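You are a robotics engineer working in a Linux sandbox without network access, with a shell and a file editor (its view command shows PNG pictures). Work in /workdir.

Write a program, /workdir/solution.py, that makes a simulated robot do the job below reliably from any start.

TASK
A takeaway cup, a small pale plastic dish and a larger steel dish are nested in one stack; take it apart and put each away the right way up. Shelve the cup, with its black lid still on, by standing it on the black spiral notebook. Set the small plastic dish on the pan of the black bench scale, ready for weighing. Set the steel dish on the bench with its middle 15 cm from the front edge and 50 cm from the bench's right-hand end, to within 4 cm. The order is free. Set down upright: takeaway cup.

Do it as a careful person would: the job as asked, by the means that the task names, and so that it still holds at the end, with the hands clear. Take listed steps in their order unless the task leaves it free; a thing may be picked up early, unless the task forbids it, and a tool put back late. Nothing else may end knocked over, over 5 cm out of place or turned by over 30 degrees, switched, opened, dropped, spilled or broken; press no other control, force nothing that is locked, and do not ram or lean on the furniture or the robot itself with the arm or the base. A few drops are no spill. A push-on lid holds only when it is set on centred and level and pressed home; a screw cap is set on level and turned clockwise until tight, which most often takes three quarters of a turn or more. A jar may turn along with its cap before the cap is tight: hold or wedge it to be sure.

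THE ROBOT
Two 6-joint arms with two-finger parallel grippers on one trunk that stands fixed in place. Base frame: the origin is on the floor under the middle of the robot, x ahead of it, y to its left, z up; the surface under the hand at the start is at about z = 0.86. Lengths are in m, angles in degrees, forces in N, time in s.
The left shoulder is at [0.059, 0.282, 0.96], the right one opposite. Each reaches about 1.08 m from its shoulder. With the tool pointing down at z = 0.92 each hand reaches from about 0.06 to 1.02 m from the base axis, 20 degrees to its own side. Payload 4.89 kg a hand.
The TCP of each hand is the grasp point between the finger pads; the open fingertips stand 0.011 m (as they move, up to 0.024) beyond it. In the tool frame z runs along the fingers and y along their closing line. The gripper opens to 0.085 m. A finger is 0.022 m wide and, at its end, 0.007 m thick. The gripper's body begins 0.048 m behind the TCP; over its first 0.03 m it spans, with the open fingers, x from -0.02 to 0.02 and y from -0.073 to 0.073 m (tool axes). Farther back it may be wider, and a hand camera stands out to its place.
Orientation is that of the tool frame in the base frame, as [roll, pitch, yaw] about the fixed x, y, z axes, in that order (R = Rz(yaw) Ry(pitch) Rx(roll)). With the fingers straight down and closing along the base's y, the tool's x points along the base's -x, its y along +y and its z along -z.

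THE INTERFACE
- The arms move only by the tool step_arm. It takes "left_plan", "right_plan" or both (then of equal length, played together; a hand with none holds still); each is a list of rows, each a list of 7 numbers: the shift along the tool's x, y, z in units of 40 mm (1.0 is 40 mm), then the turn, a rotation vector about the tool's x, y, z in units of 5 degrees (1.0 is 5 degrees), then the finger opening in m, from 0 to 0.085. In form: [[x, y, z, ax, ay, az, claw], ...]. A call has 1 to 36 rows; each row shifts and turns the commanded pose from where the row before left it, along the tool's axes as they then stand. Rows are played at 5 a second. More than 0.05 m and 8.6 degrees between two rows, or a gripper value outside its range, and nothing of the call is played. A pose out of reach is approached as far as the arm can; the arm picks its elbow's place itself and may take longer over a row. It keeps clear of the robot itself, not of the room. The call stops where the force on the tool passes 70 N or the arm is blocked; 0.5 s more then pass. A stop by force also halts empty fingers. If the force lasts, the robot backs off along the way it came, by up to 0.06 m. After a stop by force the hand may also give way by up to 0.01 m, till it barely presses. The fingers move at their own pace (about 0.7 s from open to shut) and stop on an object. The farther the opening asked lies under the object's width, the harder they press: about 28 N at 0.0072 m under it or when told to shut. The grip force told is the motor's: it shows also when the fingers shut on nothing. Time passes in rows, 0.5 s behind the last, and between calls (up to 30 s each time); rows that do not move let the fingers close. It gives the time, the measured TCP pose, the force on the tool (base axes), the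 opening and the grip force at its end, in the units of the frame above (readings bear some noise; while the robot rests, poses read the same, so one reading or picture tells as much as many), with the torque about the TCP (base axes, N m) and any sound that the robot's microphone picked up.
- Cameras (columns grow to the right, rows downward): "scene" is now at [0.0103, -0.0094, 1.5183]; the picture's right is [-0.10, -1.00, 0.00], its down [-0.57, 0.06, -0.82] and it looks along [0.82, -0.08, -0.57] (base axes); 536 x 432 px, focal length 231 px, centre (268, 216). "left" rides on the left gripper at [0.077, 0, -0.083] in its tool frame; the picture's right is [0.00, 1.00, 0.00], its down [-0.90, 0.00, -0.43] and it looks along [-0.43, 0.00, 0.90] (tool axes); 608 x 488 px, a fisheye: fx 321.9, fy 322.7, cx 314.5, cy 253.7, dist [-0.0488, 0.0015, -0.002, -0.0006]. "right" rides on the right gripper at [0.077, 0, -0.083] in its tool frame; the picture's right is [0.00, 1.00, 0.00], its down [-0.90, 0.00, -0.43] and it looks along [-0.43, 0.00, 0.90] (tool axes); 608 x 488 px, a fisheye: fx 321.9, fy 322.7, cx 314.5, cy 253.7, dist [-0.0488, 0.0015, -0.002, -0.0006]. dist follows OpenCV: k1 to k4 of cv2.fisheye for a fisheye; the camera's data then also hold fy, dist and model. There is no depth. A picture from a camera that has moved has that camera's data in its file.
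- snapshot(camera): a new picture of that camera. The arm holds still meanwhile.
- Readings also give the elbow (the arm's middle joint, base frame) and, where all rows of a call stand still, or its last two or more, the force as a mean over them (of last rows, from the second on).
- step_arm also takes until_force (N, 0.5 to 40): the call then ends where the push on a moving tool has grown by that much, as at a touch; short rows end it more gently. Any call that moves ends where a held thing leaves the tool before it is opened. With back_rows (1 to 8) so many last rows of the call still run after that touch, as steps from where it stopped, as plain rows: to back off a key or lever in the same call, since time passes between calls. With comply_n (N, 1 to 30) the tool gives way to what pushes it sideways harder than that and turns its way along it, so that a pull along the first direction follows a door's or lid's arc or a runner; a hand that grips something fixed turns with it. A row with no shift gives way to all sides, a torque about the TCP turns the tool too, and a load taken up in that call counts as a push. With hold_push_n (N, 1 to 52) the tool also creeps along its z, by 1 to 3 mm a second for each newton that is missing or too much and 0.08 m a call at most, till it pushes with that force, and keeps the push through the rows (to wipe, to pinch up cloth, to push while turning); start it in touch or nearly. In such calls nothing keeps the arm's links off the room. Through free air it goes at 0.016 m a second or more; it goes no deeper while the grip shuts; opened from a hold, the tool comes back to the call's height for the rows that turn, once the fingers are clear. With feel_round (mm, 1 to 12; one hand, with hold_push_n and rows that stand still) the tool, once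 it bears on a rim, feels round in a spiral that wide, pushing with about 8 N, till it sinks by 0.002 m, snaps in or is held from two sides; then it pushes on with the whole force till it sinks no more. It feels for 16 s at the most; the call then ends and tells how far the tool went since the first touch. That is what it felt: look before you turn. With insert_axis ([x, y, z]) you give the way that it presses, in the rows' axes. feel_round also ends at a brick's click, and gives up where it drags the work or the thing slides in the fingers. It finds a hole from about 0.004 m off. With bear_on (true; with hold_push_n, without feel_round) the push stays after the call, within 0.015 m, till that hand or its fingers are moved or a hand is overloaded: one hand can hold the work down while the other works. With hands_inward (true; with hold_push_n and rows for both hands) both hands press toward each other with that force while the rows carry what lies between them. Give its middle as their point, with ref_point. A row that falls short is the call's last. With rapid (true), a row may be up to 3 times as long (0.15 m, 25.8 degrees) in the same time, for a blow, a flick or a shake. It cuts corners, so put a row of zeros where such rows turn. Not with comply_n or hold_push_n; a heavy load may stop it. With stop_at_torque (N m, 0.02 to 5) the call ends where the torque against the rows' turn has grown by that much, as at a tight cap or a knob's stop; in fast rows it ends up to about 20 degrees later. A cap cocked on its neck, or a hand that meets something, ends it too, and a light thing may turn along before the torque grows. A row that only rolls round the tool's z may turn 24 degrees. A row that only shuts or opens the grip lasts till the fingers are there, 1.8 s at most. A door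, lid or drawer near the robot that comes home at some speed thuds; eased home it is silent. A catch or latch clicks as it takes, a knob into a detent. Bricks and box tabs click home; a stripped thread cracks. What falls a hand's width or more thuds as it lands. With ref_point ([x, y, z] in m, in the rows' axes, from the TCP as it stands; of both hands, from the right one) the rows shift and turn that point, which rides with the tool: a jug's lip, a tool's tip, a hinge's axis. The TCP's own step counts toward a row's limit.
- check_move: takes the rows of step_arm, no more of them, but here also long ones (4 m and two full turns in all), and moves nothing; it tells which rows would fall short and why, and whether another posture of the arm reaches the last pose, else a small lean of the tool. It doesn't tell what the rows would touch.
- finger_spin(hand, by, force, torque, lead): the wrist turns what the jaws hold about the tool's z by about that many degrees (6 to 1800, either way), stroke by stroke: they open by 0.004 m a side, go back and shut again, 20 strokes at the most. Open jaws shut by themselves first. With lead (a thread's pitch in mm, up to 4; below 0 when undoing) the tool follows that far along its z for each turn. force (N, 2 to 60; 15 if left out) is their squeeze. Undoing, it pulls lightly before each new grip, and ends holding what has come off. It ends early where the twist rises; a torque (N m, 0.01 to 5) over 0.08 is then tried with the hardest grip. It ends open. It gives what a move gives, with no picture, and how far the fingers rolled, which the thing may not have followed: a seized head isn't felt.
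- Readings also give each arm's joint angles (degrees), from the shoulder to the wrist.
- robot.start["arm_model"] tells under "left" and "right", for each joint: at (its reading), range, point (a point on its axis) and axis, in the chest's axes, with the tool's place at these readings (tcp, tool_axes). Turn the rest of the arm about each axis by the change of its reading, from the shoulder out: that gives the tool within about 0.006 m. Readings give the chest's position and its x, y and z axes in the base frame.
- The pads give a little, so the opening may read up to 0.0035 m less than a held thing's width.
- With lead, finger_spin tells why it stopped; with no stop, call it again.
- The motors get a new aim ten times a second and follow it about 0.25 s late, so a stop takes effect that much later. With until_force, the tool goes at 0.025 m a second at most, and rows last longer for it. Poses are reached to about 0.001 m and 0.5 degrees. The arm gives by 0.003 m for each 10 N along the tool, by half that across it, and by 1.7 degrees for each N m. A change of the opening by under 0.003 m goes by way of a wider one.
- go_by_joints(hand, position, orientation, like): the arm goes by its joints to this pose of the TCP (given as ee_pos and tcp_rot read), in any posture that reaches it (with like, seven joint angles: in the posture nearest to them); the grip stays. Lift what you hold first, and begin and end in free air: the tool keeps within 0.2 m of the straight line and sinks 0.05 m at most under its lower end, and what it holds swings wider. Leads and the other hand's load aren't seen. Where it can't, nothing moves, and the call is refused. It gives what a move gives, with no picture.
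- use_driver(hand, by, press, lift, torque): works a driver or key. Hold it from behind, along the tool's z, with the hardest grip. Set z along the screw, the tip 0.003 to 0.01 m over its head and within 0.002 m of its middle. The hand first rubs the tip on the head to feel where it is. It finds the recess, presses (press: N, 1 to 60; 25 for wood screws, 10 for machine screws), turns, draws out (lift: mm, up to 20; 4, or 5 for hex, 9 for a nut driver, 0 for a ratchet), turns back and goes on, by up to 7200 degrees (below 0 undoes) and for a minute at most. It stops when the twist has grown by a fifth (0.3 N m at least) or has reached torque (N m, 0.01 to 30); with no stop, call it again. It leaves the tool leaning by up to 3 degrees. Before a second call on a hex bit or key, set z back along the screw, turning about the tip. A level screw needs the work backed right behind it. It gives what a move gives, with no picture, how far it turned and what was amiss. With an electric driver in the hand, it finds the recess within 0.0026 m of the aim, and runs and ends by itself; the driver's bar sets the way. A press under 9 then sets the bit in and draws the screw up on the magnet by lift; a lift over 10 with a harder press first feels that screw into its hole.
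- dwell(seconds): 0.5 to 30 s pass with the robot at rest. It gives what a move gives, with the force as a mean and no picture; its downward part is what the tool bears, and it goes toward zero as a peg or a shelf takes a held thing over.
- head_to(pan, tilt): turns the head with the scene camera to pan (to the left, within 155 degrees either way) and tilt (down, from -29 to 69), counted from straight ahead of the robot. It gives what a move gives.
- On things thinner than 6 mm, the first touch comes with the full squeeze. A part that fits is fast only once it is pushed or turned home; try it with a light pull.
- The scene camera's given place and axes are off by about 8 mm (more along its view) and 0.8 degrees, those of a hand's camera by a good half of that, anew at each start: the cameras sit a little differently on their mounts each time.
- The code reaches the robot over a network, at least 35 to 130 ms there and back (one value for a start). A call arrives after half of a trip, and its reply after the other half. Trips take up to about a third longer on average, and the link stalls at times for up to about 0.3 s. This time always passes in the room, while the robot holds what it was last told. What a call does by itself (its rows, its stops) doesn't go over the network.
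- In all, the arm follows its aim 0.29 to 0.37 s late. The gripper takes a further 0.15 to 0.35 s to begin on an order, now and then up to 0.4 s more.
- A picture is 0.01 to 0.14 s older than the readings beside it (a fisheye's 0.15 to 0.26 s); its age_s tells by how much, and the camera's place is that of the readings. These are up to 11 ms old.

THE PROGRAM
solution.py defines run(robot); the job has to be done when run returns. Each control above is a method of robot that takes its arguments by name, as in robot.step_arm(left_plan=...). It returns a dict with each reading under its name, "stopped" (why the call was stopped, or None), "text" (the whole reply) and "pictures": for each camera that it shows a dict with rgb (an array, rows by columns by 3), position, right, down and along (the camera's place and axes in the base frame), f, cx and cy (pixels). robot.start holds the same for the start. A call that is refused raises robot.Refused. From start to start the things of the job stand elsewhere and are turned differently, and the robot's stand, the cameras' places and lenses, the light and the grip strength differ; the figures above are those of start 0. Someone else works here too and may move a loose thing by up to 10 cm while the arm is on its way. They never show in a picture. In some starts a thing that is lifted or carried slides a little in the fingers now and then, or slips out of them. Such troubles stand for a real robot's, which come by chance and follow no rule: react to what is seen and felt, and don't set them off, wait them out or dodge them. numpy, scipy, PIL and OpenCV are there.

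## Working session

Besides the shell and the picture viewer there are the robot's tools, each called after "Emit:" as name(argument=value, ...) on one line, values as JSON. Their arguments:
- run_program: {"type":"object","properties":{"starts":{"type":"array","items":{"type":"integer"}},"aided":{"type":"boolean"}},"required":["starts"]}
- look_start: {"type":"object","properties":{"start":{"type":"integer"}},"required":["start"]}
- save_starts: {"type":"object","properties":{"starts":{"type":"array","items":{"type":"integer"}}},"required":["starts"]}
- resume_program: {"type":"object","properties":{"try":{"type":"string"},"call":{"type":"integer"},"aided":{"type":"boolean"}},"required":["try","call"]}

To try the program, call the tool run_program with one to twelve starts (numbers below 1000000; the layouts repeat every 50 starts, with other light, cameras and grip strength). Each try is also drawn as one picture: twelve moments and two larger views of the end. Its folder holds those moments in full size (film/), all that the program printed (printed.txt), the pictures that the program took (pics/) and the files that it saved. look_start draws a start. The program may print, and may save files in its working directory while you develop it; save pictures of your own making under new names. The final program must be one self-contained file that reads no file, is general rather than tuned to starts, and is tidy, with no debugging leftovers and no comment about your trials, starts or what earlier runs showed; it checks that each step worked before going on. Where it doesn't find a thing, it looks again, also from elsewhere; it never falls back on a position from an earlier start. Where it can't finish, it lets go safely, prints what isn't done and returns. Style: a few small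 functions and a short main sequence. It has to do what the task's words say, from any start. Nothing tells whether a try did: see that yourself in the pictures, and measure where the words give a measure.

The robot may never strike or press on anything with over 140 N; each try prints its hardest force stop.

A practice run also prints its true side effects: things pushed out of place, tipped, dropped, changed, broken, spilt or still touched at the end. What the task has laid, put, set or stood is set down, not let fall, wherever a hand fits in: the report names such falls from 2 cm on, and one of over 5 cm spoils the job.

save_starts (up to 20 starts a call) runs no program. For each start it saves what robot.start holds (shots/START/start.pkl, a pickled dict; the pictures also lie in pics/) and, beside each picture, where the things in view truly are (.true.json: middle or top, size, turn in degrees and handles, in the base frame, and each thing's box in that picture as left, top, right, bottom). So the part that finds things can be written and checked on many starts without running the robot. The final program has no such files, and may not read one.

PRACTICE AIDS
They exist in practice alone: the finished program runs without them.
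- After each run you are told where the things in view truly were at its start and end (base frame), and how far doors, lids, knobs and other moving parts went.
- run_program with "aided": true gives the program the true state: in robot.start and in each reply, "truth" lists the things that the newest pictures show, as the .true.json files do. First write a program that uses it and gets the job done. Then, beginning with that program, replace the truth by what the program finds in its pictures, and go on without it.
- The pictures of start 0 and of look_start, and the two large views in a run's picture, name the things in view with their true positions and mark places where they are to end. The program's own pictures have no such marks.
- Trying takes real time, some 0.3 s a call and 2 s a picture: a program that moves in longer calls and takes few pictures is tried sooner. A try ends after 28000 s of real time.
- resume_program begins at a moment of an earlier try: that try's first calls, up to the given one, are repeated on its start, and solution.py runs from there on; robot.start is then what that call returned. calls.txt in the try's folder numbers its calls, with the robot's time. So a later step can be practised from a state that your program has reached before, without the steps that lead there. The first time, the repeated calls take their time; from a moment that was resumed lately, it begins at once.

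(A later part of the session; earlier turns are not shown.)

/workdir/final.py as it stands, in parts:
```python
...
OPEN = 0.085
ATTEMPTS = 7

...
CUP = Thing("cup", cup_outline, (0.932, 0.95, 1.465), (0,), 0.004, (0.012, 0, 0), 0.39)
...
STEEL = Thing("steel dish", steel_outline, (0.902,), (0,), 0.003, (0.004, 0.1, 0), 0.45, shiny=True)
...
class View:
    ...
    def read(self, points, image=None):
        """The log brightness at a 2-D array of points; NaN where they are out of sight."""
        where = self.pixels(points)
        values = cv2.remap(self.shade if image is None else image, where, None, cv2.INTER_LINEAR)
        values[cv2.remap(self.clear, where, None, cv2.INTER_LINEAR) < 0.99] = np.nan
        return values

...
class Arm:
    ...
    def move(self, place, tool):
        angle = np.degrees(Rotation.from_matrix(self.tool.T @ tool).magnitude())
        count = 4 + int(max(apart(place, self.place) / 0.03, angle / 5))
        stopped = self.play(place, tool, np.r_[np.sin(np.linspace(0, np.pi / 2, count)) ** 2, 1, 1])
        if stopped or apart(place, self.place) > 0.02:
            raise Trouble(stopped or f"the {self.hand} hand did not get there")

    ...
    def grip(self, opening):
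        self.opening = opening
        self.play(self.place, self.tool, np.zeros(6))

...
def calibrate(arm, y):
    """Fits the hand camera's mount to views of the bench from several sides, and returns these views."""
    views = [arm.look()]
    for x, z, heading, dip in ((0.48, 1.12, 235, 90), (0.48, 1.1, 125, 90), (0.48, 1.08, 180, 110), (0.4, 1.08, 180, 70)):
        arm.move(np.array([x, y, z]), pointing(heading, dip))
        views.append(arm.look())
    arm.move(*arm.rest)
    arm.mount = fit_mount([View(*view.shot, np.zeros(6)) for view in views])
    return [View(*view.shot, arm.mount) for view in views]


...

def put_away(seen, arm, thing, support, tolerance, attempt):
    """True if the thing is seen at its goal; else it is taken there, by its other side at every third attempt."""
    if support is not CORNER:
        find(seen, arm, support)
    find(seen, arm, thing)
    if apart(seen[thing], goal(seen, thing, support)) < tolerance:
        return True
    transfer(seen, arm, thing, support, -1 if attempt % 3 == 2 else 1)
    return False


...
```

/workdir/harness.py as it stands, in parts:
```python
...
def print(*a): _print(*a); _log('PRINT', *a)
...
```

Emit:
run_program(starts=[105,122,123,118,132], aided=true)

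```text
start 105: the program ran to its end; ended at 361 s after 176 calls; force stops 0; side effects: none; picture: runs/012_start105/film.png
truly, at the start (base frame, m): takeaway cup middle [0.5, -0.02, 0.915], turned -90.0 degrees; notebook middle [0.854, -0.23, 1.392], turned -78.0 degrees; mint dish middle [0.5, -0.02, 0.885], turned -90.0 degrees; scale pan top [0.855, 0.24, 0.889], turned -90.0 degrees; steel parts dish middle [0.5, -0.02, 0.881], turned -90.0 degrees; lab bench top top [0.5, 0.45, 0.86], turned -90.0 degrees; lid middle [0.502, -0.02, 0.955], turned -90.0 degrees; rechargeable aa cell middle [0.645, 0.245, 0.867], turned 40.0 degrees; rechargeable aa cell middle [0.65, 0.3, 0.867], turned 8.0 degrees; rechargeable aa cell middle [0.665, 0.335, 0.867], turned -18.0 degrees; cell test button middle [0.68, 0.408, 0.891], slid to -0.0 (shut 0.0, open 0.002); tester spring contact middle [0.655, 0.445, 0.894], slid to -0.0 (shut 0.0, open 0.005); rechargeable aa cell middle [0.7, 0.26, 0.867], turned -65.0 degrees; cross screwdriver middle [0.65, 0.1, 0.875], turned -85.0 degrees; cell tester middle [0.68, 0.43, 0.88], turned -90.0 degrees; scale power button middle [0.777, 0.27, 0.888], slid to -0.0 (shut 0.0, open 0.002)
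truly, at the end (base frame, m): takeaway cup middle [0.858, -0.232, 1.436], turned -175.0 degrees; notebook middle [0.854, -0.23, 1.392], turned -78.0 degrees; mint dish middle [0.853, 0.242, 0.9], turned -100.0 degrees; scale pan top [0.855, 0.24, 0.889], turned -90.0 degrees; steel parts dish middle [0.497, 0.185, 0.881], turned -91.0 degrees; lab bench top top [0.5, 0.45, 0.86], turned -90.0 degrees; tester spring contact middle [0.655, 0.445, 0.894], slid to -0.0 (shut 0.0, open 0.005); cell test button middle [0.68, 0.408, 0.891], slid to -0.0 (shut 0.0, open 0.002); rechargeable aa cell middle [0.65, 0.3, 0.867], turned 8.0 degrees; rechargeable aa cell middle [0.665, 0.335, 0.867], turned -18.0 degrees; cell tester middle [0.68, 0.43, 0.88], turned -90.0 degrees; 680 ohm resistor strip middle [0.65, 0.53, 0.861], turned -73.0 degrees; rechargeable aa cell middle [0.645, 0.245, 0.867], turned 40.0 degrees; rechargeable aa cell middle [0.7, 0.26, 0.867], turned -65.0 degrees; insulating tape middle [0.73, 0.54, 0.869], turned -90.0 degrees; cross screwdriver middle [0.65, 0.1, 0.875], turned -85.0 degrees
truly, parts that move: cell test button slides from 0 (shut) to 2 (open) mm: -0 at the start, -0 to -0 on the way, -0 at the end; tester spring contact slides from 0 (shut) to 5 (open) mm: -0 at the start, -0 to -0 on the way, -0 at the end; scale power button slides from 0 (shut) to 2 (open) mm: -0 at the start, -0 to -0 on the way, -0 at the end; scale tare button slides from 0 (shut) to 2 (open) mm: -0 at the start, -0 to -0 on the way, -0 at the end; third right small parts cabinet drawer slides from 0 (shut) to 125 (open) mm: 0 at the start, 0 to 0 on the way, 0 at the end; charger spring contact slides from 0 (shut) to 5 (open) mm: -0 at the start, -0 to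 -0 on the way, -0 at the end
injected slip
injected slip

start 122: the program ran to its end; ended at 387 s after 187 calls; force stops 0; side effects: none; picture: runs/012_start122/film.png
truly, at the start (base frame, m): takeaway cup middle [0.45, -0.12, 0.915], turned -90.0 degrees; notebook middle [0.888, -0.195, 1.392], turned 143.0 degrees; mint dish middle [0.45, -0.12, 0.885], turned -90.0 degrees; scale pan top [0.805, 0.14, 0.889], turned -90.0 degrees; steel parts dish middle [0.45, -0.12, 0.881], turned -90.0 degrees; lab bench top top [0.45, 0.35, 0.86], turned -90.0 degrees; lid middle [0.452, -0.12, 0.955], turned -90.0 degrees; tester spring contact middle [0.605, 0.345, 0.894], slid to -0.0 (shut 0.0, open 0.005); cell test button middle [0.63, 0.308, 0.891], slid to -0.0 (shut 0.0, open 0.002); cell tester middle [0.63, 0.33, 0.88], turned -90.0 degrees; rechargeable aa cell middle [0.615, 0.235, 0.867], turned -18.0 degrees; rechargeable aa cell middle [0.6, 0.2, 0.867], turned 8.0 degrees; sponge middle [0.61, -0.17, 0.876]; rechargeable aa cell middle [0.595, 0.145, 0.867], turned 40.0 degrees; 100 ohm resistor strip middle [0.87, 0.345, 1.399], turned -95.0 degrees; 220 ohm resistor strip middle [0.88, 0.249, 1.399], turned -90.0 degrees
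truly, at the end (base frame, m): takeaway cup middle [0.891, -0.192, 1.436], turned -172.0 degrees; notebook middle [0.888, -0.195, 1.392], turned 144.0 degrees; mint dish middle [0.805, 0.138, 0.9], turned -87.0 degrees; scale pan top [0.805, 0.14, 0.889], turned -90.0 degrees; steel parts dish middle [0.452, 0.087, 0.881], turned -89.0 degrees; lab bench top top [0.45, 0.35, 0.86], turned -90.0 degrees; tester spring contact middle [0.605, 0.345, 0.894], slid to -0.0 (shut 0.0, open 0.005); 680 ohm resistor strip middle [0.6, 0.43, 0.861], turned -73.0 degrees; cell test button middle [0.63, 0.308, 0.891], slid to -0.0 (shut 0.0, open 0.002); cell tester middle [0.63, 0.33, 0.88], turned -90.0 degrees; rechargeable aa cell middle [0.615, 0.235, 0.867], turned -18.0 degrees; insulating tape middle [0.68, 0.44, 0.869], turned -90.0 degrees; pliers middle [0.613, 0.578, 0.868], turned -80.0 degrees; rechargeable aa cell middle [0.6, 0.2, 0.867], turned 8.0 degrees; rechargeable aa cell middle [0.595, 0.145, 0.867], turned 40.0 degrees; rechargeable aa cell middle [0.65, 0.16, 0.867], turned -65.0 degrees
truly, parts that move: tester spring contact slides from 0 (shut) to 5 (open) mm: -0 at the start, -0 to -0 on the way, -0 at the end; cell test button slides from 0 (shut) to 2 (open) mm: -0 at the start, -0 to -0 on the way, -0 at the end; scale power button slides from 0 (shut) to 2 (open) mm: -0 at the start, -0 to -0 on the way, -0 at the end; fume fan switch turns from -12 (shut) to 12 (open) degrees: -12 at the start, -12 to -12 on the way, -12 at the end; third right small parts cabinet drawer slides from 0 (shut) to 125 (open) mm: 0 at the start, 0 to 0 on the way, 0 at the end; bottom right small parts cabinet drawer slides from 0 (shut) to 125 (open) mm: 0 at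 the start, 0 to 0 on the way, 0 at the end; second right small parts cabinet drawer slides from 0 (shut) to 125 (open) mm: 0 at the start, 0 to 0 on the way, 0 at the end; scale tare button slides from 0 (shut) to 2 (open) mm: -0 at the start, -0 to -0 on the way, -0 at the end
stopped in row 6 (left hand): the held thing left the tool; the commanded pose is now the measured one
injected slip
injected slip

start 123: the program ran to its end; ended at 455 s after 221 calls; force stops 0; side effects: none; picture: runs/012_start123/film.png
truly, at the start (base frame, m): takeaway cup middle [0.35, -0.12, 0.915], turned -90.0 degrees; notebook middle [0.791, -0.268, 1.392], turned -130.0 degrees; mint dish middle [0.35, -0.12, 0.885], turned -90.0 degrees; scale pan top [0.705, 0.14, 0.889], turned -90.0 degrees; steel parts dish middle [0.35, -0.12, 0.881], turned -90.0 degrees; lab bench top top [0.35, 0.35, 0.86], turned -90.0 degrees; 220 ohm resistor strip middle [0.78, 0.249, 1.399], turned -90.0 degrees; bottom second small parts cabinet drawer middle [0.785, 0.249, 1.415], slid to 0.0 (shut 0.0, open 0.125); bottom left small parts cabinet drawer middle [0.785, 0.346, 1.415], slid to 0.0 (shut 0.0, open 0.125); cell test button middle [0.53, 0.308, 0.891], slid to -0.0 (shut 0.0, open 0.002); tester spring contact middle [0.505, 0.345, 0.894], slid to -0.0 (shut 0.0, open 0.005); 330 ohm resistor strip middle [0.79, 0.151, 1.399], turned -85.0 degrees; flux remover bottle trigger middle [0.81, -0.249, 1.04], turned to -0.0 degrees (shut 0.0, open 20.0); bottom third small parts cabinet drawer middle [0.785, 0.152, 1.415], slid to 0.0 (shut 0.0, open 0.125); lid middle [0.352, -0.12, 0.955], turned -90.0 degrees; cell tester middle [0.53, 0.33, 0.88],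 turned -90.0 degrees
truly, at the end (base frame, m): takeaway cup middle [0.793, -0.269, 1.436], turned -178.0 degrees; notebook middle [0.791, -0.268, 1.392], turned -130.0 degrees; mint dish middle [0.704, 0.138, 0.9], turned -97.0 degrees; scale pan top [0.705, 0.14, 0.889], turned -90.0 degrees; steel parts dish middle [0.349, 0.078, 0.881], turned -92.0 degrees; lab bench top top [0.35, 0.35, 0.86], turned -90.0 degrees; tester spring contact middle [0.505, 0.345, 0.894], slid to -0.0 (shut 0.0, open 0.005); 680 ohm resistor strip middle [0.5, 0.43, 0.861], turned -73.0 degrees; cell test button middle [0.53, 0.308, 0.891], slid to -0.0 (shut 0.0, open 0.002); cell tester middle [0.53, 0.33, 0.88], turned -90.0 degrees; insulating tape middle [0.58, 0.44, 0.869], turned -90.0 degrees; rechargeable aa cell middle [0.515, 0.235, 0.867], turned -18.0 degrees; pliers middle [0.513, 0.578, 0.868], turned -80.0 degrees; rechargeable aa cell middle [0.5, 0.2, 0.867], turned 8.0 degrees; charger spring contact middle [0.665, 0.33, 0.896], slid to -0.0 (shut 0.0, open 0.005); fume fan switch middle [0.666, 0.47, 0.882], turned to -12.0 degrees (shut -12.0, open 12.0)
truly, parts that move: bottom second small parts cabinet drawer slides from 0 (shut) to 125 (open) mm: 0 at the start, 0 to 0 on the way, 0 at the end; bottom left small parts cabinet drawer slides from 0 (shut) to 125 (open) mm: 0 at the start, 0 to 0 on the way, 0 at the end; cell test button slides from 0 (shut) to 2 (open) mm: -0 at the start, -0 to -0 on the way, -0 at the end; tester spring contact slides from 0 (shut) to 5 (open) mm: -0 at the start, -0 to -0 on the way, -0 at the end; flux remover bottle trigger turns from 0 (shut) to 20 (open) degrees: -0 at the start, -0 to -0 on the way, -0 at the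 end; bottom third small parts cabinet drawer slides from 0 (shut) to 125 (open) mm: 0 at the start, 0 to 0 on the way, 0 at the end; scale power button slides from 0 (shut) to 2 (open) mm: -0 at the start, -0 to -0 on the way, -0 at the end; scale tare button slides from 0 (shut) to 2 (open) mm: -0 at the start, -0 to -0 on the way, -0 at the end
injected slip
the fingers met something on their way to the plastic dish
stopped in row 6 (left hand): the held thing left the tool; the commanded pose is now the measured one
the fingers met something on their way to the plastic dish
the fingers met something on their way to the plastic dish
injected slip
stopped in row 1 (left hand): the held thing left the tool; the commanded pose is now the measured one

start 118: the program ran to its end; ended at 396 s after 189 calls; force stops 0; side effects: none; picture: runs/012_start118/film.png
truly, at the start (base frame, m): takeaway cup middle [0.4, -0.12, 0.915], turned -90.0 degrees; notebook middle [0.843, -0.263, 1.392], turned 86.0 degrees; mint dish middle [0.4, -0.12, 0.885], turned -90.0 degrees; scale pan top [0.755, 0.14, 0.889], turned -90.0 degrees; steel parts dish middle [0.4, -0.12, 0.881], turned -90.0 degrees; lab bench top top [0.4, 0.35, 0.86], turned -90.0 degrees; lid middle [0.402, -0.12, 0.955], turned -90.0 degrees; tester spring contact middle [0.555, 0.345, 0.894], slid to -0.0 (shut 0.0, open 0.005); cell test button middle [0.58, 0.308, 0.891], slid to -0.0 (shut 0.0, open 0.002); 100 ohm resistor strip middle [0.82, 0.345, 1.399], turned -95.0 degrees; 220 ohm resistor strip middle [0.83, 0.249, 1.399], turned -90.0 degrees; cell tester middle [0.58, 0.33, 0.88], turned -90.0 degrees; rechargeable aa cell middle [0.565, 0.235, 0.867], turned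 -18.0 degrees; rechargeable aa cell middle [0.55, 0.2, 0.867], turned 8.0 degrees; bottom second small parts cabinet drawer middle [0.835, 0.249, 1.415], slid to 0.0 (shut 0.0, open 0.125); sponge middle [0.56, -0.17, 0.876]
truly, at the end (base frame, m): takeaway cup middle [0.841, -0.263, 1.436], turned -176.0 degrees; notebook middle [0.843, -0.263, 1.392], turned 86.0 degrees; mint dish middle [0.754, 0.14, 0.9], turned -94.0 degrees; scale pan top [0.755, 0.14, 0.889], turned -90.0 degrees; steel parts dish middle [0.402, 0.086, 0.881], turned -92.0 degrees; lab bench top top [0.4, 0.35, 0.86], turned -90.0 degrees; tester spring contact middle [0.555, 0.345, 0.894], slid to -0.0 (shut 0.0, open 0.005); 680 ohm resistor strip middle [0.55, 0.43, 0.861], turned -73.0 degrees; cell test button middle [0.58, 0.308, 0.891], slid to -0.0 (shut 0.0, open 0.002); cell tester middle [0.58, 0.33, 0.88], turned -90.0 degrees; insulating tape middle [0.63, 0.44, 0.869], turned -90.0 degrees; rechargeable aa cell middle [0.565, 0.235, 0.867], turned -18.0 degrees; pliers middle [0.563, 0.578, 0.868], turned -80.0 degrees; rechargeable aa cell middle [0.55, 0.2, 0.867], turned 8.0 degrees; rechargeable aa cell middle [0.545, 0.145, 0.867], turned 40.0 degrees; charger spring contact middle [0.715, 0.33, 0.896], slid to -0.0 (shut 0.0, open 0.005)
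truly, parts that move: tester spring contact slides from 0 (shut) to 5 (open) mm: -0 at the start, -0 to -0 on the way, -0 at the end; cell test button slides from 0 (shut) to 2 (open) mm: -0 at the start, -0 to -0 on the way, -0 at the end; bottom second small parts cabinet drawer slides from 0 (shut) to 125 (open) mm: 0 at the start, 0 to 0 on the way, 0 at the end; scale power button slides from 0 (shut) to 2 (open) mm: -0 at the start, -0 to -0 on the way, -0 at the end; scale tare button slides from 0 (shut) to 2 (open) mm: -0 at the start, -0 to -0 on the way, -0 at the end; fume fan switch turns from -12 (shut) to 12 (open) degrees: -12 at the start, -12 to -12 on the way, -12 at the end; charger spring contact slides from 0 (shut) to 5 (open) mm: -0 at the start, -0 to -0 on the way, -0 at the end; third right small parts cabinet drawer slides from 0 (shut) to 125 (open) mm: 0 at the start, 0 to 0 on the way, 0 at the end
injected slip
the fingers met something on their way to the plastic dish
injected slip

start 132: the program ran to its end; ended at 379 s after 191 calls; force stops 0; side effects: none; picture: runs/012_start132/film.png
truly, at the start (base frame, m): takeaway cup middle [0.45, 0.03, 0.915], turned -90.0 degrees; notebook middle [0.811, -0.103, 1.392], turned 129.0 degrees; mint dish middle [0.45, 0.03, 0.885], turned -90.0 degrees; scale pan top [0.805, 0.29, 0.889], turned -90.0 degrees; steel parts dish middle [0.45, 0.03, 0.881], turned -90.0 degrees; lab bench top top [0.45, 0.5, 0.86], turned -90.0 degrees; rechargeable aa cell middle [0.595, 0.295, 0.867], turned 40.0 degrees; lid middle [0.452, 0.03, 0.955], turned -90.0 degrees; rechargeable aa cell middle [0.6, 0.35, 0.867], turned 8.0 degrees; cross screwdriver middle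 [0.6, 0.15, 0.875], turned -85.0 degrees; rechargeable aa cell middle [0.65, 0.31, 0.867], turned -65.0 degrees; rechargeable aa cell middle [0.615, 0.385, 0.867], turned -18.0 degrees; cell test button middle [0.63, 0.458, 0.891], slid to -0.0 (shut 0.0, open 0.002); scale tare button middle [0.727, 0.26, 0.888], slid to -0.0 (shut 0.0, open 0.002); scale power button middle [0.727, 0.32, 0.888], slid to -0.0 (shut 0.0, open 0.002); tester spring contact middle [0.605, 0.495, 0.894], slid to -0.0 (shut 0.0, open 0.005)
truly, at the end (base frame, m): takeaway cup middle [0.812, -0.103, 1.436], turned -165.0 degrees; notebook middle [0.811, -0.103, 1.392], turned 129.0 degrees; mint dish middle [0.806, 0.29, 0.9], turned -21.0 degrees; scale pan top [0.805, 0.29, 0.889], turned -90.0 degrees; steel parts dish middle [0.45, 0.235, 0.881], turned -88.0 degrees; lab bench top top [0.45, 0.5, 0.86], turned -90.0 degrees; rechargeable aa cell middle [0.6, 0.35, 0.867], turned 8.0 degrees; tester spring contact middle [0.605, 0.495, 0.894], slid to -0.0 (shut 0.0, open 0.005); rechargeable aa cell middle [0.615, 0.385, 0.867], turned -18.0 degrees; cell test button middle [0.63, 0.458, 0.891], slid to -0.0 (shut 0.0, open 0.002); rechargeable aa cell middle [0.595, 0.295, 0.867], turned 40.0 degrees; cell tester middle [0.63, 0.48, 0.88], turned -90.0 degrees; rechargeable aa cell middle [0.65, 0.31, 0.867], turned -65.0 degrees; 680 ohm resistor strip middle [0.6, 0.58, 0.861], turned -73.0 degrees; cross screwdriver middle [0.6, 0.15, 0.875], turned -85.0 degrees; scale power button middle [0.727, 0.32, 0.888], slid to -0.0 (shut 0.0, open 0.002)
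truly, parts that move: cell test button slides from 0 (shut) to 2 (open) mm: -0 at the start, -0 to -0 on the way, -0 at the end; scale tare button slides from 0 (shut) to 2 (open) mm: -0 at the start, -0 to -0 on the way, -0 at the end; scale power button slides from 0 (shut) to 2 (open) mm: -0 at the start, -0 to -0 on the way, -0 at the end; tester spring contact slides from 0 (shut) to 5 (open) mm: -0 at the start, -0 to -0 on the way, -0 at the end; third right small parts cabinet drawer slides from 0 (shut) to 125 (open) mm: 0 at the start, 0 to 0 on the way, 0 at the end; bottom right small parts cabinet drawer slides from 0 (shut) to 125 (open) mm: 0 at the start, 0 to 0 on the way, 0 at the end; charger spring contact slides from 0 (shut) to 5 (open) mm: -0 at the start, -0 to -0 on the way, -0 at the end
injected slip
injected slip
the plastic dish is not to be seen
```

```bash
cd /workdir && cat > mint.py <<'E'
import sys,re
for s in sys.argv[1:]:
  last='';st='';c='';print('==',s)
  for l in open('runs/%s/log.txt'%s):
    if '* mint' in l: last=l.strip()[12:]
    if '* steel' in l: st=l.strip()[19:42]
    if l.startswith('#') and 'stopped' in l: c=l[:80]
    if l.startswith('LOC plastic') and ', 0.9]' not in last: print('  ',l[17:33],l[45:95].replace('  ',' '),'|',last,st)
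    if l.startswith('PRINT') and 'cup' not in l: print('  ',l.strip()[:40],c if 'stop' in l or 'met' in l else '')
E
python mint.py 012_start123 012_start118 012_start132
```

```text
== 012_start123
   nv 2 score 0.95   0.3488 -0.1193 0.8943 -0.0212 -0.0849 0.  ] e | [0.35, -0.12, 0.885] -90.0 0 [0.874, 0.896] [0.35, -0.12, 0.881] -9
   nv 1 score 0.95   0.3496 -0.1197 0.8955 0.0081 -0.014  0.  ] e | [0.35, -0.12, 0.885] -90.0 0 [0.874, 0.896] [0.35, -0.12, 0.881] -9
   PRINT injected slip 
   nv 2 score 0.87   0.3497 -0.1101 0.8954 0.0118 -0.0034 0.  ] e | [0.35, -0.111, 0.885] -97.0 0 [0.874, 0.896] [0.35, -0.12, 0.881] -9
   nv 2 score 0.95   0.3495 -0.1108 0.895  0.0191 -0.0159 0.  ] e | [0.35, -0.111, 0.885] -97.0 0 [0.874, 0.896] [0.35, -0.12, 0.881] -9
   nv 1 score 0.96   0.3495 -0.1106 0.8952 0.006 -0.0143 0.  ] e | [0.35, -0.111, 0.885] -97.0 0 [0.874, 0.896] [0.35, -0.12, 0.881] -9
   PRINT the fingers met something on their #90 left n 8 U t 196.0 [0.3496, -0.0645, 0.9249] [179.9, -0.1, 179.7] F [0.0, -0
   nv 2 score 0.95   0.349 -0.1101 0.8952 -0.0247 -0.048  0.  ] e | [0.35, -0.111, 0.885] -97.0 0 [0.874, 0.896] [0.35, -0.12, 0.881] -9
   nv 1 score 0.96   0.3504 -0.1103 0.8937 0.0538 0.0305 0.  ] e | [0.35, -0.111, 0.885] -97.0 0 [0.874, 0.896] [0.35, -0.12, 0.881] -9
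   PRINT stopped in row 6 (left hand): the  #105 left n 6  t 225.2 [0.3494, -0.1565, 0.9501] [179.9, 0.0, 179.8] F [0.9, 0.0
   nv 2 score 0.95   0.3485 -0.1083 0.8947 -0.0204 -0.0562 0.  ] e | [0.349, -0.109, 0.885] -96.0 0 [0.874, 0.896] [0.35, -0.12, 0.881] -9
   nv 1 score 0.95   0.3494 -0.1088 0.8949 -0.0144 -0.0096 0.  ] e | [0.349, -0.109, 0.885] -96.0 0 [0.874, 0.896] [0.35, -0.12, 0.881] -9
   PRINT the fingers met something on their #118 left n 9 U t 250.1 [0.3483, -0.0613, 0.9262] [179.8, -0.1, 179.9] F [0.8, -
   nv 2 score 0.95   0.3484 -0.1089 0.8948 -0.0022 -0.065  0.  ] e | [0.349, -0.109, 0.885] -96.0 0 [0.874, 0.896] [0.35, -0.12, 0.881] -9
   nv 1 score 0.97   0.3492 -0.1084 0.8955 -0.0092 -0.0031 0.  ] e | [0.349, -0.109, 0.885] -96.0 0 [0.874, 0.896] [0.35, -0.12, 0.881] -9
   PRINT the fingers met something on their #131 left n 8 U t 274.0 [0.3483, -0.0628, 0.9259] [179.7, 0.0, -179.9] F [0.5, -
   nv 2 score 0.95   0.3484 -0.1082 0.8948 -0.0347 -0.0689 0.  ] e | [0.349, -0.109, 0.885] -96.0 0 [0.874, 0.896] [0.35, -0.12, 0.881] -9
   nv 1 score 0.96   0.3499 -0.1083 0.8933 0.0397 0.0026 0.  ] e | [0.349, -0.109, 0.885] -96.0 0 [0.874, 0.896] [0.35, -0.12, 0.881] -9
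   PRINT injected slip 
   nv 2 score 0.97   0.3476 0.0064 0.9009 -0.4552 -0.0969 0.  ] e | [0.348, 0.001, 0.892] -96.0 27 [0.856, 0.928] [0.35, -0.118, 0.881] -
   nv 2 score 0.92   0.3479 0.0063 0.902 -0.456 -0.0513 0.  ] e | [0.348, 0.001, 0.892] -96.0 27 [0.856, 0.928] [0.35, -0.118, 0.881] -
   nv 1 score 0.93   0.3463 0.0077 0.904 -0.4206 -0.0785 0.  ] e | [0.348, 0.001, 0.892] -96.0 27 [0.856, 0.928] [0.35, -0.118, 0.881] -
   PRINT stopped in row 1 (left hand): the  #189 left n 5  t 390.1 [0.3494, 0.1608, 0.9252] [-159.9, 0.2, 179.8] F [0.3, 0.2
== 012_start118
   nv 2 score 0.97   0.3987 -0.1198 0.8953 0.0251 -0.0381 0.  ] e | [0.4, -0.12, 0.885] -90.0 0 [0.874, 0.896] [0.4, -0.12, 0.881] -90
   nv 1 score 0.98   0.3999 -0.119  0.895 -0.0275 0.016  0.  ] e | [0.4, -0.12, 0.885] -90.0 0 [0.874, 0.896] [0.4, -0.12, 0.881] -90
   PRINT injected slip 
   nv 2 score 0.91   0.4003 -0.11  0.895  0.0063 0.0032 0.  ] e | [0.401, -0.11, 0.885] -92.0 0 [0.874, 0.896] [0.4, -0.12, 0.881] -90
   nv 2 score 0.97   0.3995 -0.1105 0.8957 0.0194 -0.0134 0.  ] e | [0.401, -0.11, 0.885] -92.0 0 [0.874, 0.896] [0.4, -0.12, 0.881] -90
   nv 1 score 0.97   0.3993 -0.1103 0.8953 0.0108 -0.0212 0.  ] e | [0.401, -0.11, 0.885] -92.0 0 [0.874, 0.896] [0.4, -0.12, 0.881] -90
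   PRINT the fingers met something on their #90 left n 9 U t 197.3 [0.3997, -0.065, 0.9249] [180.0, 0.0, 180.0] F [0.2, -0.3
   nv 2 score 0.96   0.3992 -0.1105 0.8957 0.0292 -0.0388 0.  ] e | [0.401, -0.11, 0.885] -92.0 0 [0.874, 0.896] [0.4, -0.12, 0.881] -90
   nv 1 score 0.97   0.4011 -0.1099 0.8924 0.0767 0.0199 0.  ] e | [0.401, -0.11, 0.885] -92.0 0 [0.874, 0.896] [0.4, -0.12, 0.881] -90
   PRINT injected slip 
   nv 2 score 0.96   0.4027 0.0033 0.9012 -0.4539 0.0708 0.  ] e | [0.402, -0.002, 0.892] -91.0 27 [0.856, 0.929] [0.4, -0.12, 0.881] -90
   nv 2 score 0.92   0.4025 0.003  0.9027 -0.4637 0.1027 0.  ] e | [0.402, -0.002, 0.892] -91.0 27 [0.856, 0.929] [0.4, -0.12, 0.881] -90
   nv 1 score 0.96   0.4014 0.003  0.9007 -0.4866 0.0378 0.  ] e | [0.402, -0.002, 0.892] -91.0 27 [0.856, 0.929] [0.4, -0.12, 0.881] -90
== 012_start132
   nv 2 score 0.95   0.4491 0.03  0.8907 -0.0091 -0.0626 0.  ] e | [0.45, 0.03, 0.885] -90.0 0 [0.874, 0.896] [0.45, 0.03, 0.881] -90
   nv 1 score 0.98   0.4506 0.0305 0.8908 -0.0275 0.0136 0.  ] e | [0.45, 0.03, 0.885] -90.0 0 [0.874, 0.896] [0.45, 0.03, 0.881] -90
   PRINT injected slip 
   nv 2 score 0.85   0.4486 0.0895 0.9213 0.0062 -0.0079 0.  ] e | [0.45, 0.087, 0.913] -92.0 0 [0.902, 0.924] [0.45, 0.031, 0.881] -8
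   nv 2 score 0.92   0.4499 0.0872 0.9196 -0.0048 0.0023 0.  ] e | [0.45, 0.087, 0.913] -92.0 0 [0.902, 0.924] [0.45, 0.031, 0.881] -8
   nv 1 score 0.94   0.4479 0.0878 0.9192 -0.018 -0.0538 0.  ] e | [0.45, 0.087, 0.913] -92.0 0 [0.902, 0.924] [0.45, 0.031, 0.881] -8
   PRINT injected slip 
   nv 2 score 0.96   0.4511 0.1578 0.8965 -0.4542 -0.0057 0.  ] e | [0.451, 0.153, 0.891] -93.0 26 [0.86, 0.923] [0.45, 0.031, 0.881] -8
   nv 2 score 0.93   0.4511 0.1575 0.8975 -0.4412 0.016  0.  ] e | [0.451, 0.153, 0.891] -93.0 26 [0.86, 0.923] [0.45, 0.031, 0.881] -8
   nv 1 score 0.23   0.4603 0.1775 0.93  -0.0894 0.3654 0.  ] e | [0.491, 0.231, 0.871] -20.0 0 [0.86, 0.882] [0.45, 0.031, 0.881] -8
   PRINT the plastic dish is not to be seen 
   nv 2 score 0.89   0.4908 0.2303 0.8772 0.0151 -0.0076 0.  ] e | [0.491, 0.231, 0.871] -20.0 0 [0.86, 0.882] [0.45, 0.031, 0.881] -8
   nv 2 score 0.93   0.4908 0.2305 0.8772 0.0014 -0.0195 0.  ] e | [0.491, 0.231, 0.871] -20.0 0 [0.86, 0.882] [0.45, 0.031, 0.881] -8
   nv 1 score 0.93   0.4911 0.2312 0.8776 -0.0146 0.0108 0.  ] e | [0.491, 0.231, 0.871] -20.0 0 [0.86, 0.882] [0.45, 0.031, 0.881] -8
```

```bash
cd /workdir && python - <<'E'
s=open('final.py').read()
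s=s.replace('''def put_away(''','''def free_side(seen, thing, attempt):
    """A side of the dish at which the fingers clear the steel dish's rim; where both do, they take turns."""
    offset = seen[thing][:2] - seen[STEEL][:2]
    sides = [s for s in (1, -1) if abs(np.linalg.norm(offset + [0, s * 0.046]) - 0.074) > 0.024] or [1, -1]
    return sides[attempt // 3 % len(sides)]


def put_away(''')
s=s.replace('-1 if attempt % 3 == 2 else 1','free_side(seen, thing, attempt)').replace('else it is taken there, by its other side at every third attempt.','else it is taken there, to be checked at the next attempt.')
s=s.replace('ATTEMPTS = 7','ATTEMPTS = 9')
s=s.replace('''    for x, z, heading, dip in ((0.48, 1.12, 235, 90), (0.48, 1.1, 125, 90), (0.48, 1.08, 180, 110), (0.4, 1.08, 180, 70)):''','''    for x, z, heading, dip in (0.48, 1.12, 235, 90), (0.48, 1.1, 125, 90), (0.48, 1.08, 180, 110), (0.4, 1.08, 180, 70):''')
open('final.py','w').write(s)
E
cat > inject3.py <<'E'

# ---- fault injection (practice only)
_carry = carry
_INJ = dict(n=0)
def carry(arm, thing, place, tool):
    if thing is CUP and _INJ['n'] < 1:
        _INJ['n'] += 1
        arm.move(arm.place + [0, 0, -.02], arm.tool); arm.grip(.085); arm.move(arm.place + [0, 0, .08], arm.tool); arm.grip(0.)
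    return _carry(arm, thing, place, tool)
E
cat final.py harness.py inject3.py > solution.py; awk 'length>120{print FILENAME": "FNR": "length}' final.py; python -m pyflakes final.py
```

```text
python3.13: No module named pyflakes
```

Emit:
run_program(starts=[55,82,123], aided=true)

```text
start 55: the program ran to its end; ended at 662 s after 363 calls; force stops 0; side effects: white cup tipped; picture: runs/013_start55/film.png
truly, at the start (base frame, m): takeaway cup middle [0.5, -0.02, 0.915], turned -90.0 degrees; notebook middle [0.854, -0.23, 1.392], turned -78.0 degrees; mint dish middle [0.5, -0.02, 0.885], turned -90.0 degrees; scale pan top [0.855, 0.24, 0.889], turned -90.0 degrees; steel parts dish middle [0.5, -0.02, 0.881], turned -90.0 degrees; lab bench top top [0.5, 0.45, 0.86], turned -90.0 degrees; lid middle [0.502, -0.02, 0.955], turned -90.0 degrees; rechargeable aa cell middle [0.645, 0.245, 0.867], turned 40.0 degrees; rechargeable aa cell middle [0.65, 0.3, 0.867], turned 8.0 degrees; rechargeable aa cell middle [0.665, 0.335, 0.867], turned -18.0 degrees; cell test button middle [0.68, 0.408, 0.891], slid to -0.0 (shut 0.0, open 0.002); tester spring contact middle [0.655, 0.445, 0.894], slid to -0.0 (shut 0.0, open 0.005); rechargeable aa cell middle [0.7, 0.26, 0.867], turned -65.0 degrees; cross screwdriver middle [0.65, 0.1, 0.875], turned -85.0 degrees; cell tester middle [0.68, 0.43, 0.88], turned -90.0 degrees; scale power button middle [0.777, 0.27, 0.888], slid to -0.0 (shut 0.0, open 0.002)
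truly, at the end (base frame, m): takeaway cup middle [0.5, -0.045, 0.913], turned 85.0 degrees; notebook middle [0.854, -0.23, 1.392], turned -78.0 degrees; mint dish middle [0.493, -0.047, 0.885], turned -73.0 degrees; scale pan top [0.855, 0.24, 0.889], turned -90.0 degrees; steel parts dish middle [0.495, -0.035, 0.881], turned -76.0 degrees; lab bench top top [0.5, 0.45, 0.86], turned -90.0 degrees; tester spring contact middle [0.655, 0.445, 0.894], slid to -0.0 (shut 0.0, open 0.005); cell test button middle [0.68, 0.408, 0.891], slid to -0.0 (shut 0.0, open 0.002); rechargeable aa cell middle [0.65, 0.3, 0.867], turned 8.0 degrees; rechargeable aa cell middle [0.665, 0.335, 0.867], turned -18.0 degrees; cell tester middle [0.68, 0.43, 0.88], turned -90.0 degrees; 680 ohm resistor strip middle [0.65, 0.53, 0.861], turned -73.0 degrees; rechargeable aa cell middle [0.645, 0.245, 0.867], turned 40.0 degrees; rechargeable aa cell middle [0.7, 0.26, 0.867], turned -65.0 degrees; insulating tape middle [0.73, 0.54, 0.869], turned -90.0 degrees; cross screwdriver middle [0.65, 0.1, 0.875], turned -85.0 degrees
truly, parts that move: cell test button slides from 0 (shut) to 2 (open) mm: -0 at the start, -0 to -0 on the way, -0 at the end; tester spring contact slides from 0 (shut) to 5 (open) mm: -0 at the start, -0 to -0 on the way, -0 at the end; scale power button slides from 0 (shut) to 2 (open) mm: -0 at the start, -0 to -0 on the way, -0 at the end; scale tare button slides from 0 (shut) to 2 (open) mm: -0 at the start, -0 to -0 on the way, -0 at the end; charger spring contact slides from 0 (shut) to 5 (open) mm: -0 at the start, -0 to -0 on the way, -0 at the end
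the cup slipped out
the cup is not to be seen; looking again
the cup is not to be seen; looking again
the cup is not to be seen; looking again
the cup is not to be seen; looking again
the cup was not found
the cup is not to be seen; looking again
the cup is not to be seen; looking again
the cup is not to be seen; looking again
the cup is not to be seen; looking again
the cup was not found
the cup is not to be seen; looking again
the cup is not to be seen; looking again
the cup is not to be seen; looking again
the cup is not to be seen; looking again
the cup was not found
the cup is not to be seen; looking again
the cup is not to be seen; looking again
the cup is not to be seen; looking again
the cup is not to be seen; looking again
the cup was not found
the cup is not to be seen; looking again
the cup is not to be seen; looking again
the cup is not to be seen; looking again
the cup is not to be seen; looking again
the cup was not found
the cup is not to be seen; looking again
the cup is not to be seen; looking again
the cup is not to be seen; looking again
the cup is not to be seen; looking again
the cup was not found
the cup is not to be seen; looking again
the cup is not to be seen; looking again
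the cup is not to be seen; looking again
the cup is not to be seen; looking again
the cup was not found
the cup is not to be seen; looking again
the cup is not to be seen; looking again
the cup is not to be seen; looking again
the cup is not to be seen; looking again
the cup was not found
the plastic dish is not where it was
the plastic dish is not where it was
the plastic dish is not where it was
the plastic dish is not where it was
the plastic dish is not where it was
the plastic dish is not to be seen; looking again
the plastic dish is not to be seen; looking again
the plastic dish is not to be seen; looking again
the plastic dish is not to be seen; looking again
the plastic dish was not found
the plastic dish is not to be seen; looking again
the plastic dish is not to be seen; looking again
the plastic dish is not to be seen; looking again
the plastic dish is not where it was
the plastic dish is not to be seen; looking again
the plastic dish is not to be seen; looking again
the fingers met something on their way to the plastic dish
the plastic dish is not where it was
Not done: the cup was not seen in its place.
Not done: the plastic dish was not seen in its place.
Not done: the steel dish was not seen in its place.

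start 82: the program ran to its end; ended at 504 s after 302 calls; force stops 0; side effects: white cup tipped; picture: runs/013_start82/film.png
truly, at the start (base frame, m): takeaway cup middle [0.45, 0.03, 0.915], turned -90.0 degrees; notebook middle [0.811, -0.103, 1.392], turned 129.0 degrees; mint dish middle [0.45, 0.03, 0.885], turned -90.0 degrees; scale pan top [0.805, 0.29, 0.889], turned -90.0 degrees; steel parts dish middle [0.45, 0.03, 0.881], turned -90.0 degrees; lab bench top top [0.45, 0.5, 0.86], turned -90.0 degrees; rechargeable aa cell middle [0.595, 0.295, 0.867], turned 40.0 degrees; lid middle [0.452, 0.03, 0.955], turned -90.0 degrees; rechargeable aa cell middle [0.6, 0.35, 0.867], turned 8.0 degrees; cross screwdriver middle [0.6, 0.15, 0.875], turned -85.0 degrees; rechargeable aa cell middle [0.65, 0.31, 0.867], turned -65.0 degrees; rechargeable aa cell middle [0.615, 0.385, 0.867], turned -18.0 degrees; cell test button middle [0.63, 0.458, 0.891], slid to -0.0 (shut 0.0, open 0.002); scale tare button middle [0.727, 0.26, 0.888], slid to -0.0 (shut 0.0, open 0.002); scale power button middle [0.727, 0.32, 0.888], slid to -0.0 (shut 0.0, open 0.002); tester spring contact middle [0.605, 0.495, 0.894], slid to -0.0 (shut 0.0, open 0.005)
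truly, at the end (base frame, m): takeaway cup middle [0.491, 0.249, 0.892], turned 3.0 degrees; notebook middle [0.811, -0.103, 1.392], turned 129.0 degrees; mint dish middle [0.448, 0.05, 0.885], turned -28.0 degrees; scale pan top [0.805, 0.29, 0.889], turned -90.0 degrees; steel parts dish middle [0.448, 0.039, 0.881], turned -76.0 degrees; lab bench top top [0.45, 0.5, 0.86], turned -90.0 degrees; lid middle [0.474, 0.284, 0.9], turned 2.0 degrees; rechargeable aa cell middle [0.6, 0.35, 0.867], turned 8.0 degrees; tester spring contact middle [0.605, 0.495, 0.894], slid to -0.0 (shut 0.0, open 0.005); rechargeable aa cell middle [0.615, 0.385, 0.867], turned -18.0 degrees; cell test button middle [0.63, 0.458, 0.891], slid to -0.0 (shut 0.0, open 0.002); rechargeable aa cell middle [0.595, 0.295, 0.867], turned 40.0 degrees; cell tester middle [0.63, 0.48, 0.88], turned -90.0 degrees; rechargeable aa cell middle [0.65, 0.31, 0.867], turned -65.0 degrees; 680 ohm resistor strip middle [0.6, 0.58, 0.861], turned -73.0 degrees; cross screwdriver middle [0.6, 0.15, 0.875], turned -85.0 degrees
truly, parts that move: cell test button slides from 0 (shut) to 2 (open) mm: -0 at the start, -0 to -0 on the way, -0 at the end; scale tare button slides from 0 (shut) to 2 (open) mm: -0 at the start, -0 to -0 on the way, -0 at the end; scale power button slides from 0 (shut) to 2 (open) mm: -0 at the start, -0 to -0 on the way, -0 at the end; tester spring contact slides from 0 (shut) to 5 (open) mm: -0 at the start, -0 to -0 on the way, -0 at the end; charger spring contact slides from 0 (shut) to 5 (open) mm: -0 at the start, -0 to -0 on the way, -0 at the end
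the cup slipped out
the cup is not to be seen; looking again
the cup is not to be seen; looking again
the cup is not to be seen; looking again
the cup is not to be seen; looking again
the cup was not found
the cup is not to be seen; looking again
the cup is not to be seen; looking again
the cup is not to be seen; looking again
the cup is not to be seen; looking again
the cup was not found
the cup is not to be seen; looking again
the cup is not to be seen; looking again
the cup is not to be seen; looking again
the cup is not to be seen; looking again
the cup was not found
the cup is not to be seen; looking again
the cup is not to be seen; looking again
the cup is not to be seen; looking again
the cup is not to be seen; looking again
the cup was not found
the cup is not to be seen; looking again
the cup is not to be seen; looking again
the cup is not to be seen; looking again
the cup is not to be seen; looking again
the cup was not found
the cup is not to be seen; looking again
the cup is not to be seen; looking again
the cup is not to be seen; looking again
the cup is not to be seen; looking again
the cup was not found
the cup is not to be seen; looking again
the cup is not to be seen; looking again
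the cup is not to be seen; looking again
the cup is not to be seen; looking again
the cup was not found
the cup is not to be seen; looking again
the cup is not to be seen; looking again
the cup is not to be seen; looking again
the cup is not to be seen; looking again
the cup was not found
the plastic dish is not where it was
the plastic dish is not to be seen
the plastic dish is not where it was
the plastic dish is not where it was
the fingers met something on their way to the plastic dish
the plastic dish is not where it was
the plastic dish is not where it was
the fingers met something on their way to the plastic dish
the plastic dish is not where it was
Not done: the cup was not seen in its place.
Not done: the plastic dish was not seen in its place.
Not done: the steel dish was not seen in its place.

start 123: the program ran to its end; ended at 553 s after 327 calls; force stops 0; side effects: white cup tipped; picture: runs/013_start123/film.png
truly, at the start (base frame, m): takeaway cup middle [0.35, -0.12, 0.915], turned -90.0 degrees; notebook middle [0.791, -0.268, 1.392], turned -130.0 degrees; mint dish middle [0.35, -0.12, 0.885], turned -90.0 degrees; scale pan top [0.705, 0.14, 0.889], turned -90.0 degrees; steel parts dish middle [0.35, -0.12, 0.881], turned -90.0 degrees; lab bench top top [0.35, 0.35, 0.86], turned -90.0 degrees; 220 ohm resistor strip middle [0.78, 0.249, 1.399], turned -90.0 degrees; bottom second small parts cabinet drawer middle [0.785, 0.249, 1.415], slid to 0.0 (shut 0.0, open 0.125); bottom left small parts cabinet drawer middle [0.785, 0.346, 1.415], slid to 0.0 (shut 0.0, open 0.125); cell test button middle [0.53, 0.308, 0.891], slid to -0.0 (shut 0.0, open 0.002); tester spring contact middle [0.505, 0.345, 0.894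], slid to -0.0 (shut 0.0, open 0.005); 330 ohm resistor strip middle [0.79, 0.151, 1.399], turned -85.0 degrees; flux remover bottle trigger middle [0.81, -0.249, 1.04], turned to -0.0 degrees (shut 0.0, open 20.0); bottom third small parts cabinet drawer middle [0.785, 0.152, 1.415], slid to 0.0 (shut 0.0, open 0.125); lid middle [0.352, -0.12, 0.955], turned -90.0 degrees; cell tester middle [0.53, 0.33, 0.88], turned -90.0 degrees
truly, at the end (base frame, m): takeaway cup middle [0.376, -0.173, 0.914], turned 79.0 degrees; notebook middle [0.791, -0.268, 1.392], turned -130.0 degrees; mint dish middle [0.368, -0.173, 0.885], turned -79.0 degrees; scale pan top [0.705, 0.14, 0.889], turned -90.0 degrees; steel parts dish middle [0.365, -0.162, 0.881], turned -86.0 degrees; lab bench top top [0.35, 0.35, 0.86], turned -90.0 degrees; 680 ohm resistor strip middle [0.5, 0.43, 0.861], turned -73.0 degrees; cell test button middle [0.53, 0.308, 0.891], slid to -0.0 (shut 0.0, open 0.002); cell tester middle [0.53, 0.33, 0.88], turned -90.0 degrees; insulating tape middle [0.58, 0.44, 0.869], turned -90.0 degrees; rechargeable aa cell middle [0.515, 0.235, 0.867], turned -18.0 degrees; pliers middle [0.513, 0.578, 0.868], turned -80.0 degrees; rechargeable aa cell middle [0.5, 0.2, 0.867], turned 8.0 degrees; charger spring contact middle [0.665, 0.33, 0.896], slid to -0.0 (shut 0.0, open 0.005); fume fan switch middle [0.666, 0.47, 0.882], turned to -12.0 degrees (shut -12.0, open 12.0); rechargeable aa cell middle [0.495, 0.145, 0.867], turned 40.0 degrees
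truly, parts that move: bottom second small parts cabinet drawer slides from 0 (shut) to 125 (open) mm: 0 at the start, 0 to 0 on the way, 0 at the end; bottom left small parts cabinet drawer slides from 0 (shut) to 125 (open) mm: 0 at the start, 0 to 0 on the way, 0 at the end; cell test button slides from 0 (shut) to 2 (open) mm: -0 at the start, -0 to -0 on the way, -0 at the end; tester spring contact slides from 0 (shut) to 5 (open) mm: -0 at the start, -0 to -0 on the way, -0 at the end; flux remover bottle trigger turns from 0 (shut) to 20 (open) degrees: -0 at the start, -0 to -0 on the way, -0 at the end; bottom third small parts cabinet drawer slides from 0 (shut) to 125 (open) mm: 0 at the start, 0 to 0 on the way, 0 at the end; scale power button slides from 0 (shut) to 2 (open) mm: -0 at the start, -0 to -0 on the way, -0 at the end; scale tare button slides from 0 (shut) to 2 (open) mm: -0 at the start, -0 to -0 on the way, -0 at the end
the cup slipped out
the cup is not to be seen; looking again
the cup is not to be seen; looking again
the cup is not to be seen; looking again
the cup is not to be seen; looking again
the cup was not found
the cup is not to be seen; looking again
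the cup is not to be seen; looking again
the cup is not to be seen; looking again
the cup is not to be seen; looking again
the cup was not found
the cup is not to be seen; looking again
the cup is not to be seen; looking again
the cup is not to be seen; looking again
the cup is not to be seen; looking again
the cup was not found
the cup is not to be seen; looking again
the cup is not to be seen; looking again
the cup is not to be seen; looking again
the cup is not to be seen; looking again
the cup was not found
the cup is not to be seen; looking again
the cup is not to be seen; looking again
the cup is not to be seen; looking again
the cup is not to be seen; looking again
the cup was not found
the cup is not to be seen; looking again
the cup is not to be seen; looking again
the cup is not to be seen; looking again
the cup is not to be seen; looking again
the cup was not found
the cup is not to be seen; looking again
the cup is not to be seen; looking again
the cup is not to be seen; looking again
the cup is not to be seen; looking again
the cup was not found
the cup is not to be seen; looking again
the cup is not to be seen; looking again
the cup is not to be seen; looking again
the cup is not to be seen; looking again
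the cup was not found
the plastic dish is not where it was
the plastic dish is not where it was
the plastic dish is not where it was
the plastic dish is not where it was
the plastic dish is not to be seen; looking again
the fingers met something on their way to the plastic dish
the plastic dish is not to be seen; looking again
the plastic dish is not to be seen; looking again
the plastic dish is not where it was
the plastic dish is not where it was
the plastic dish is not where it was
the plastic dish is not where it was
Not done: the cup was not seen in its place.
Not done: the plastic dish was not seen in its place.
Not done: the steel dish was not seen in its place.
```

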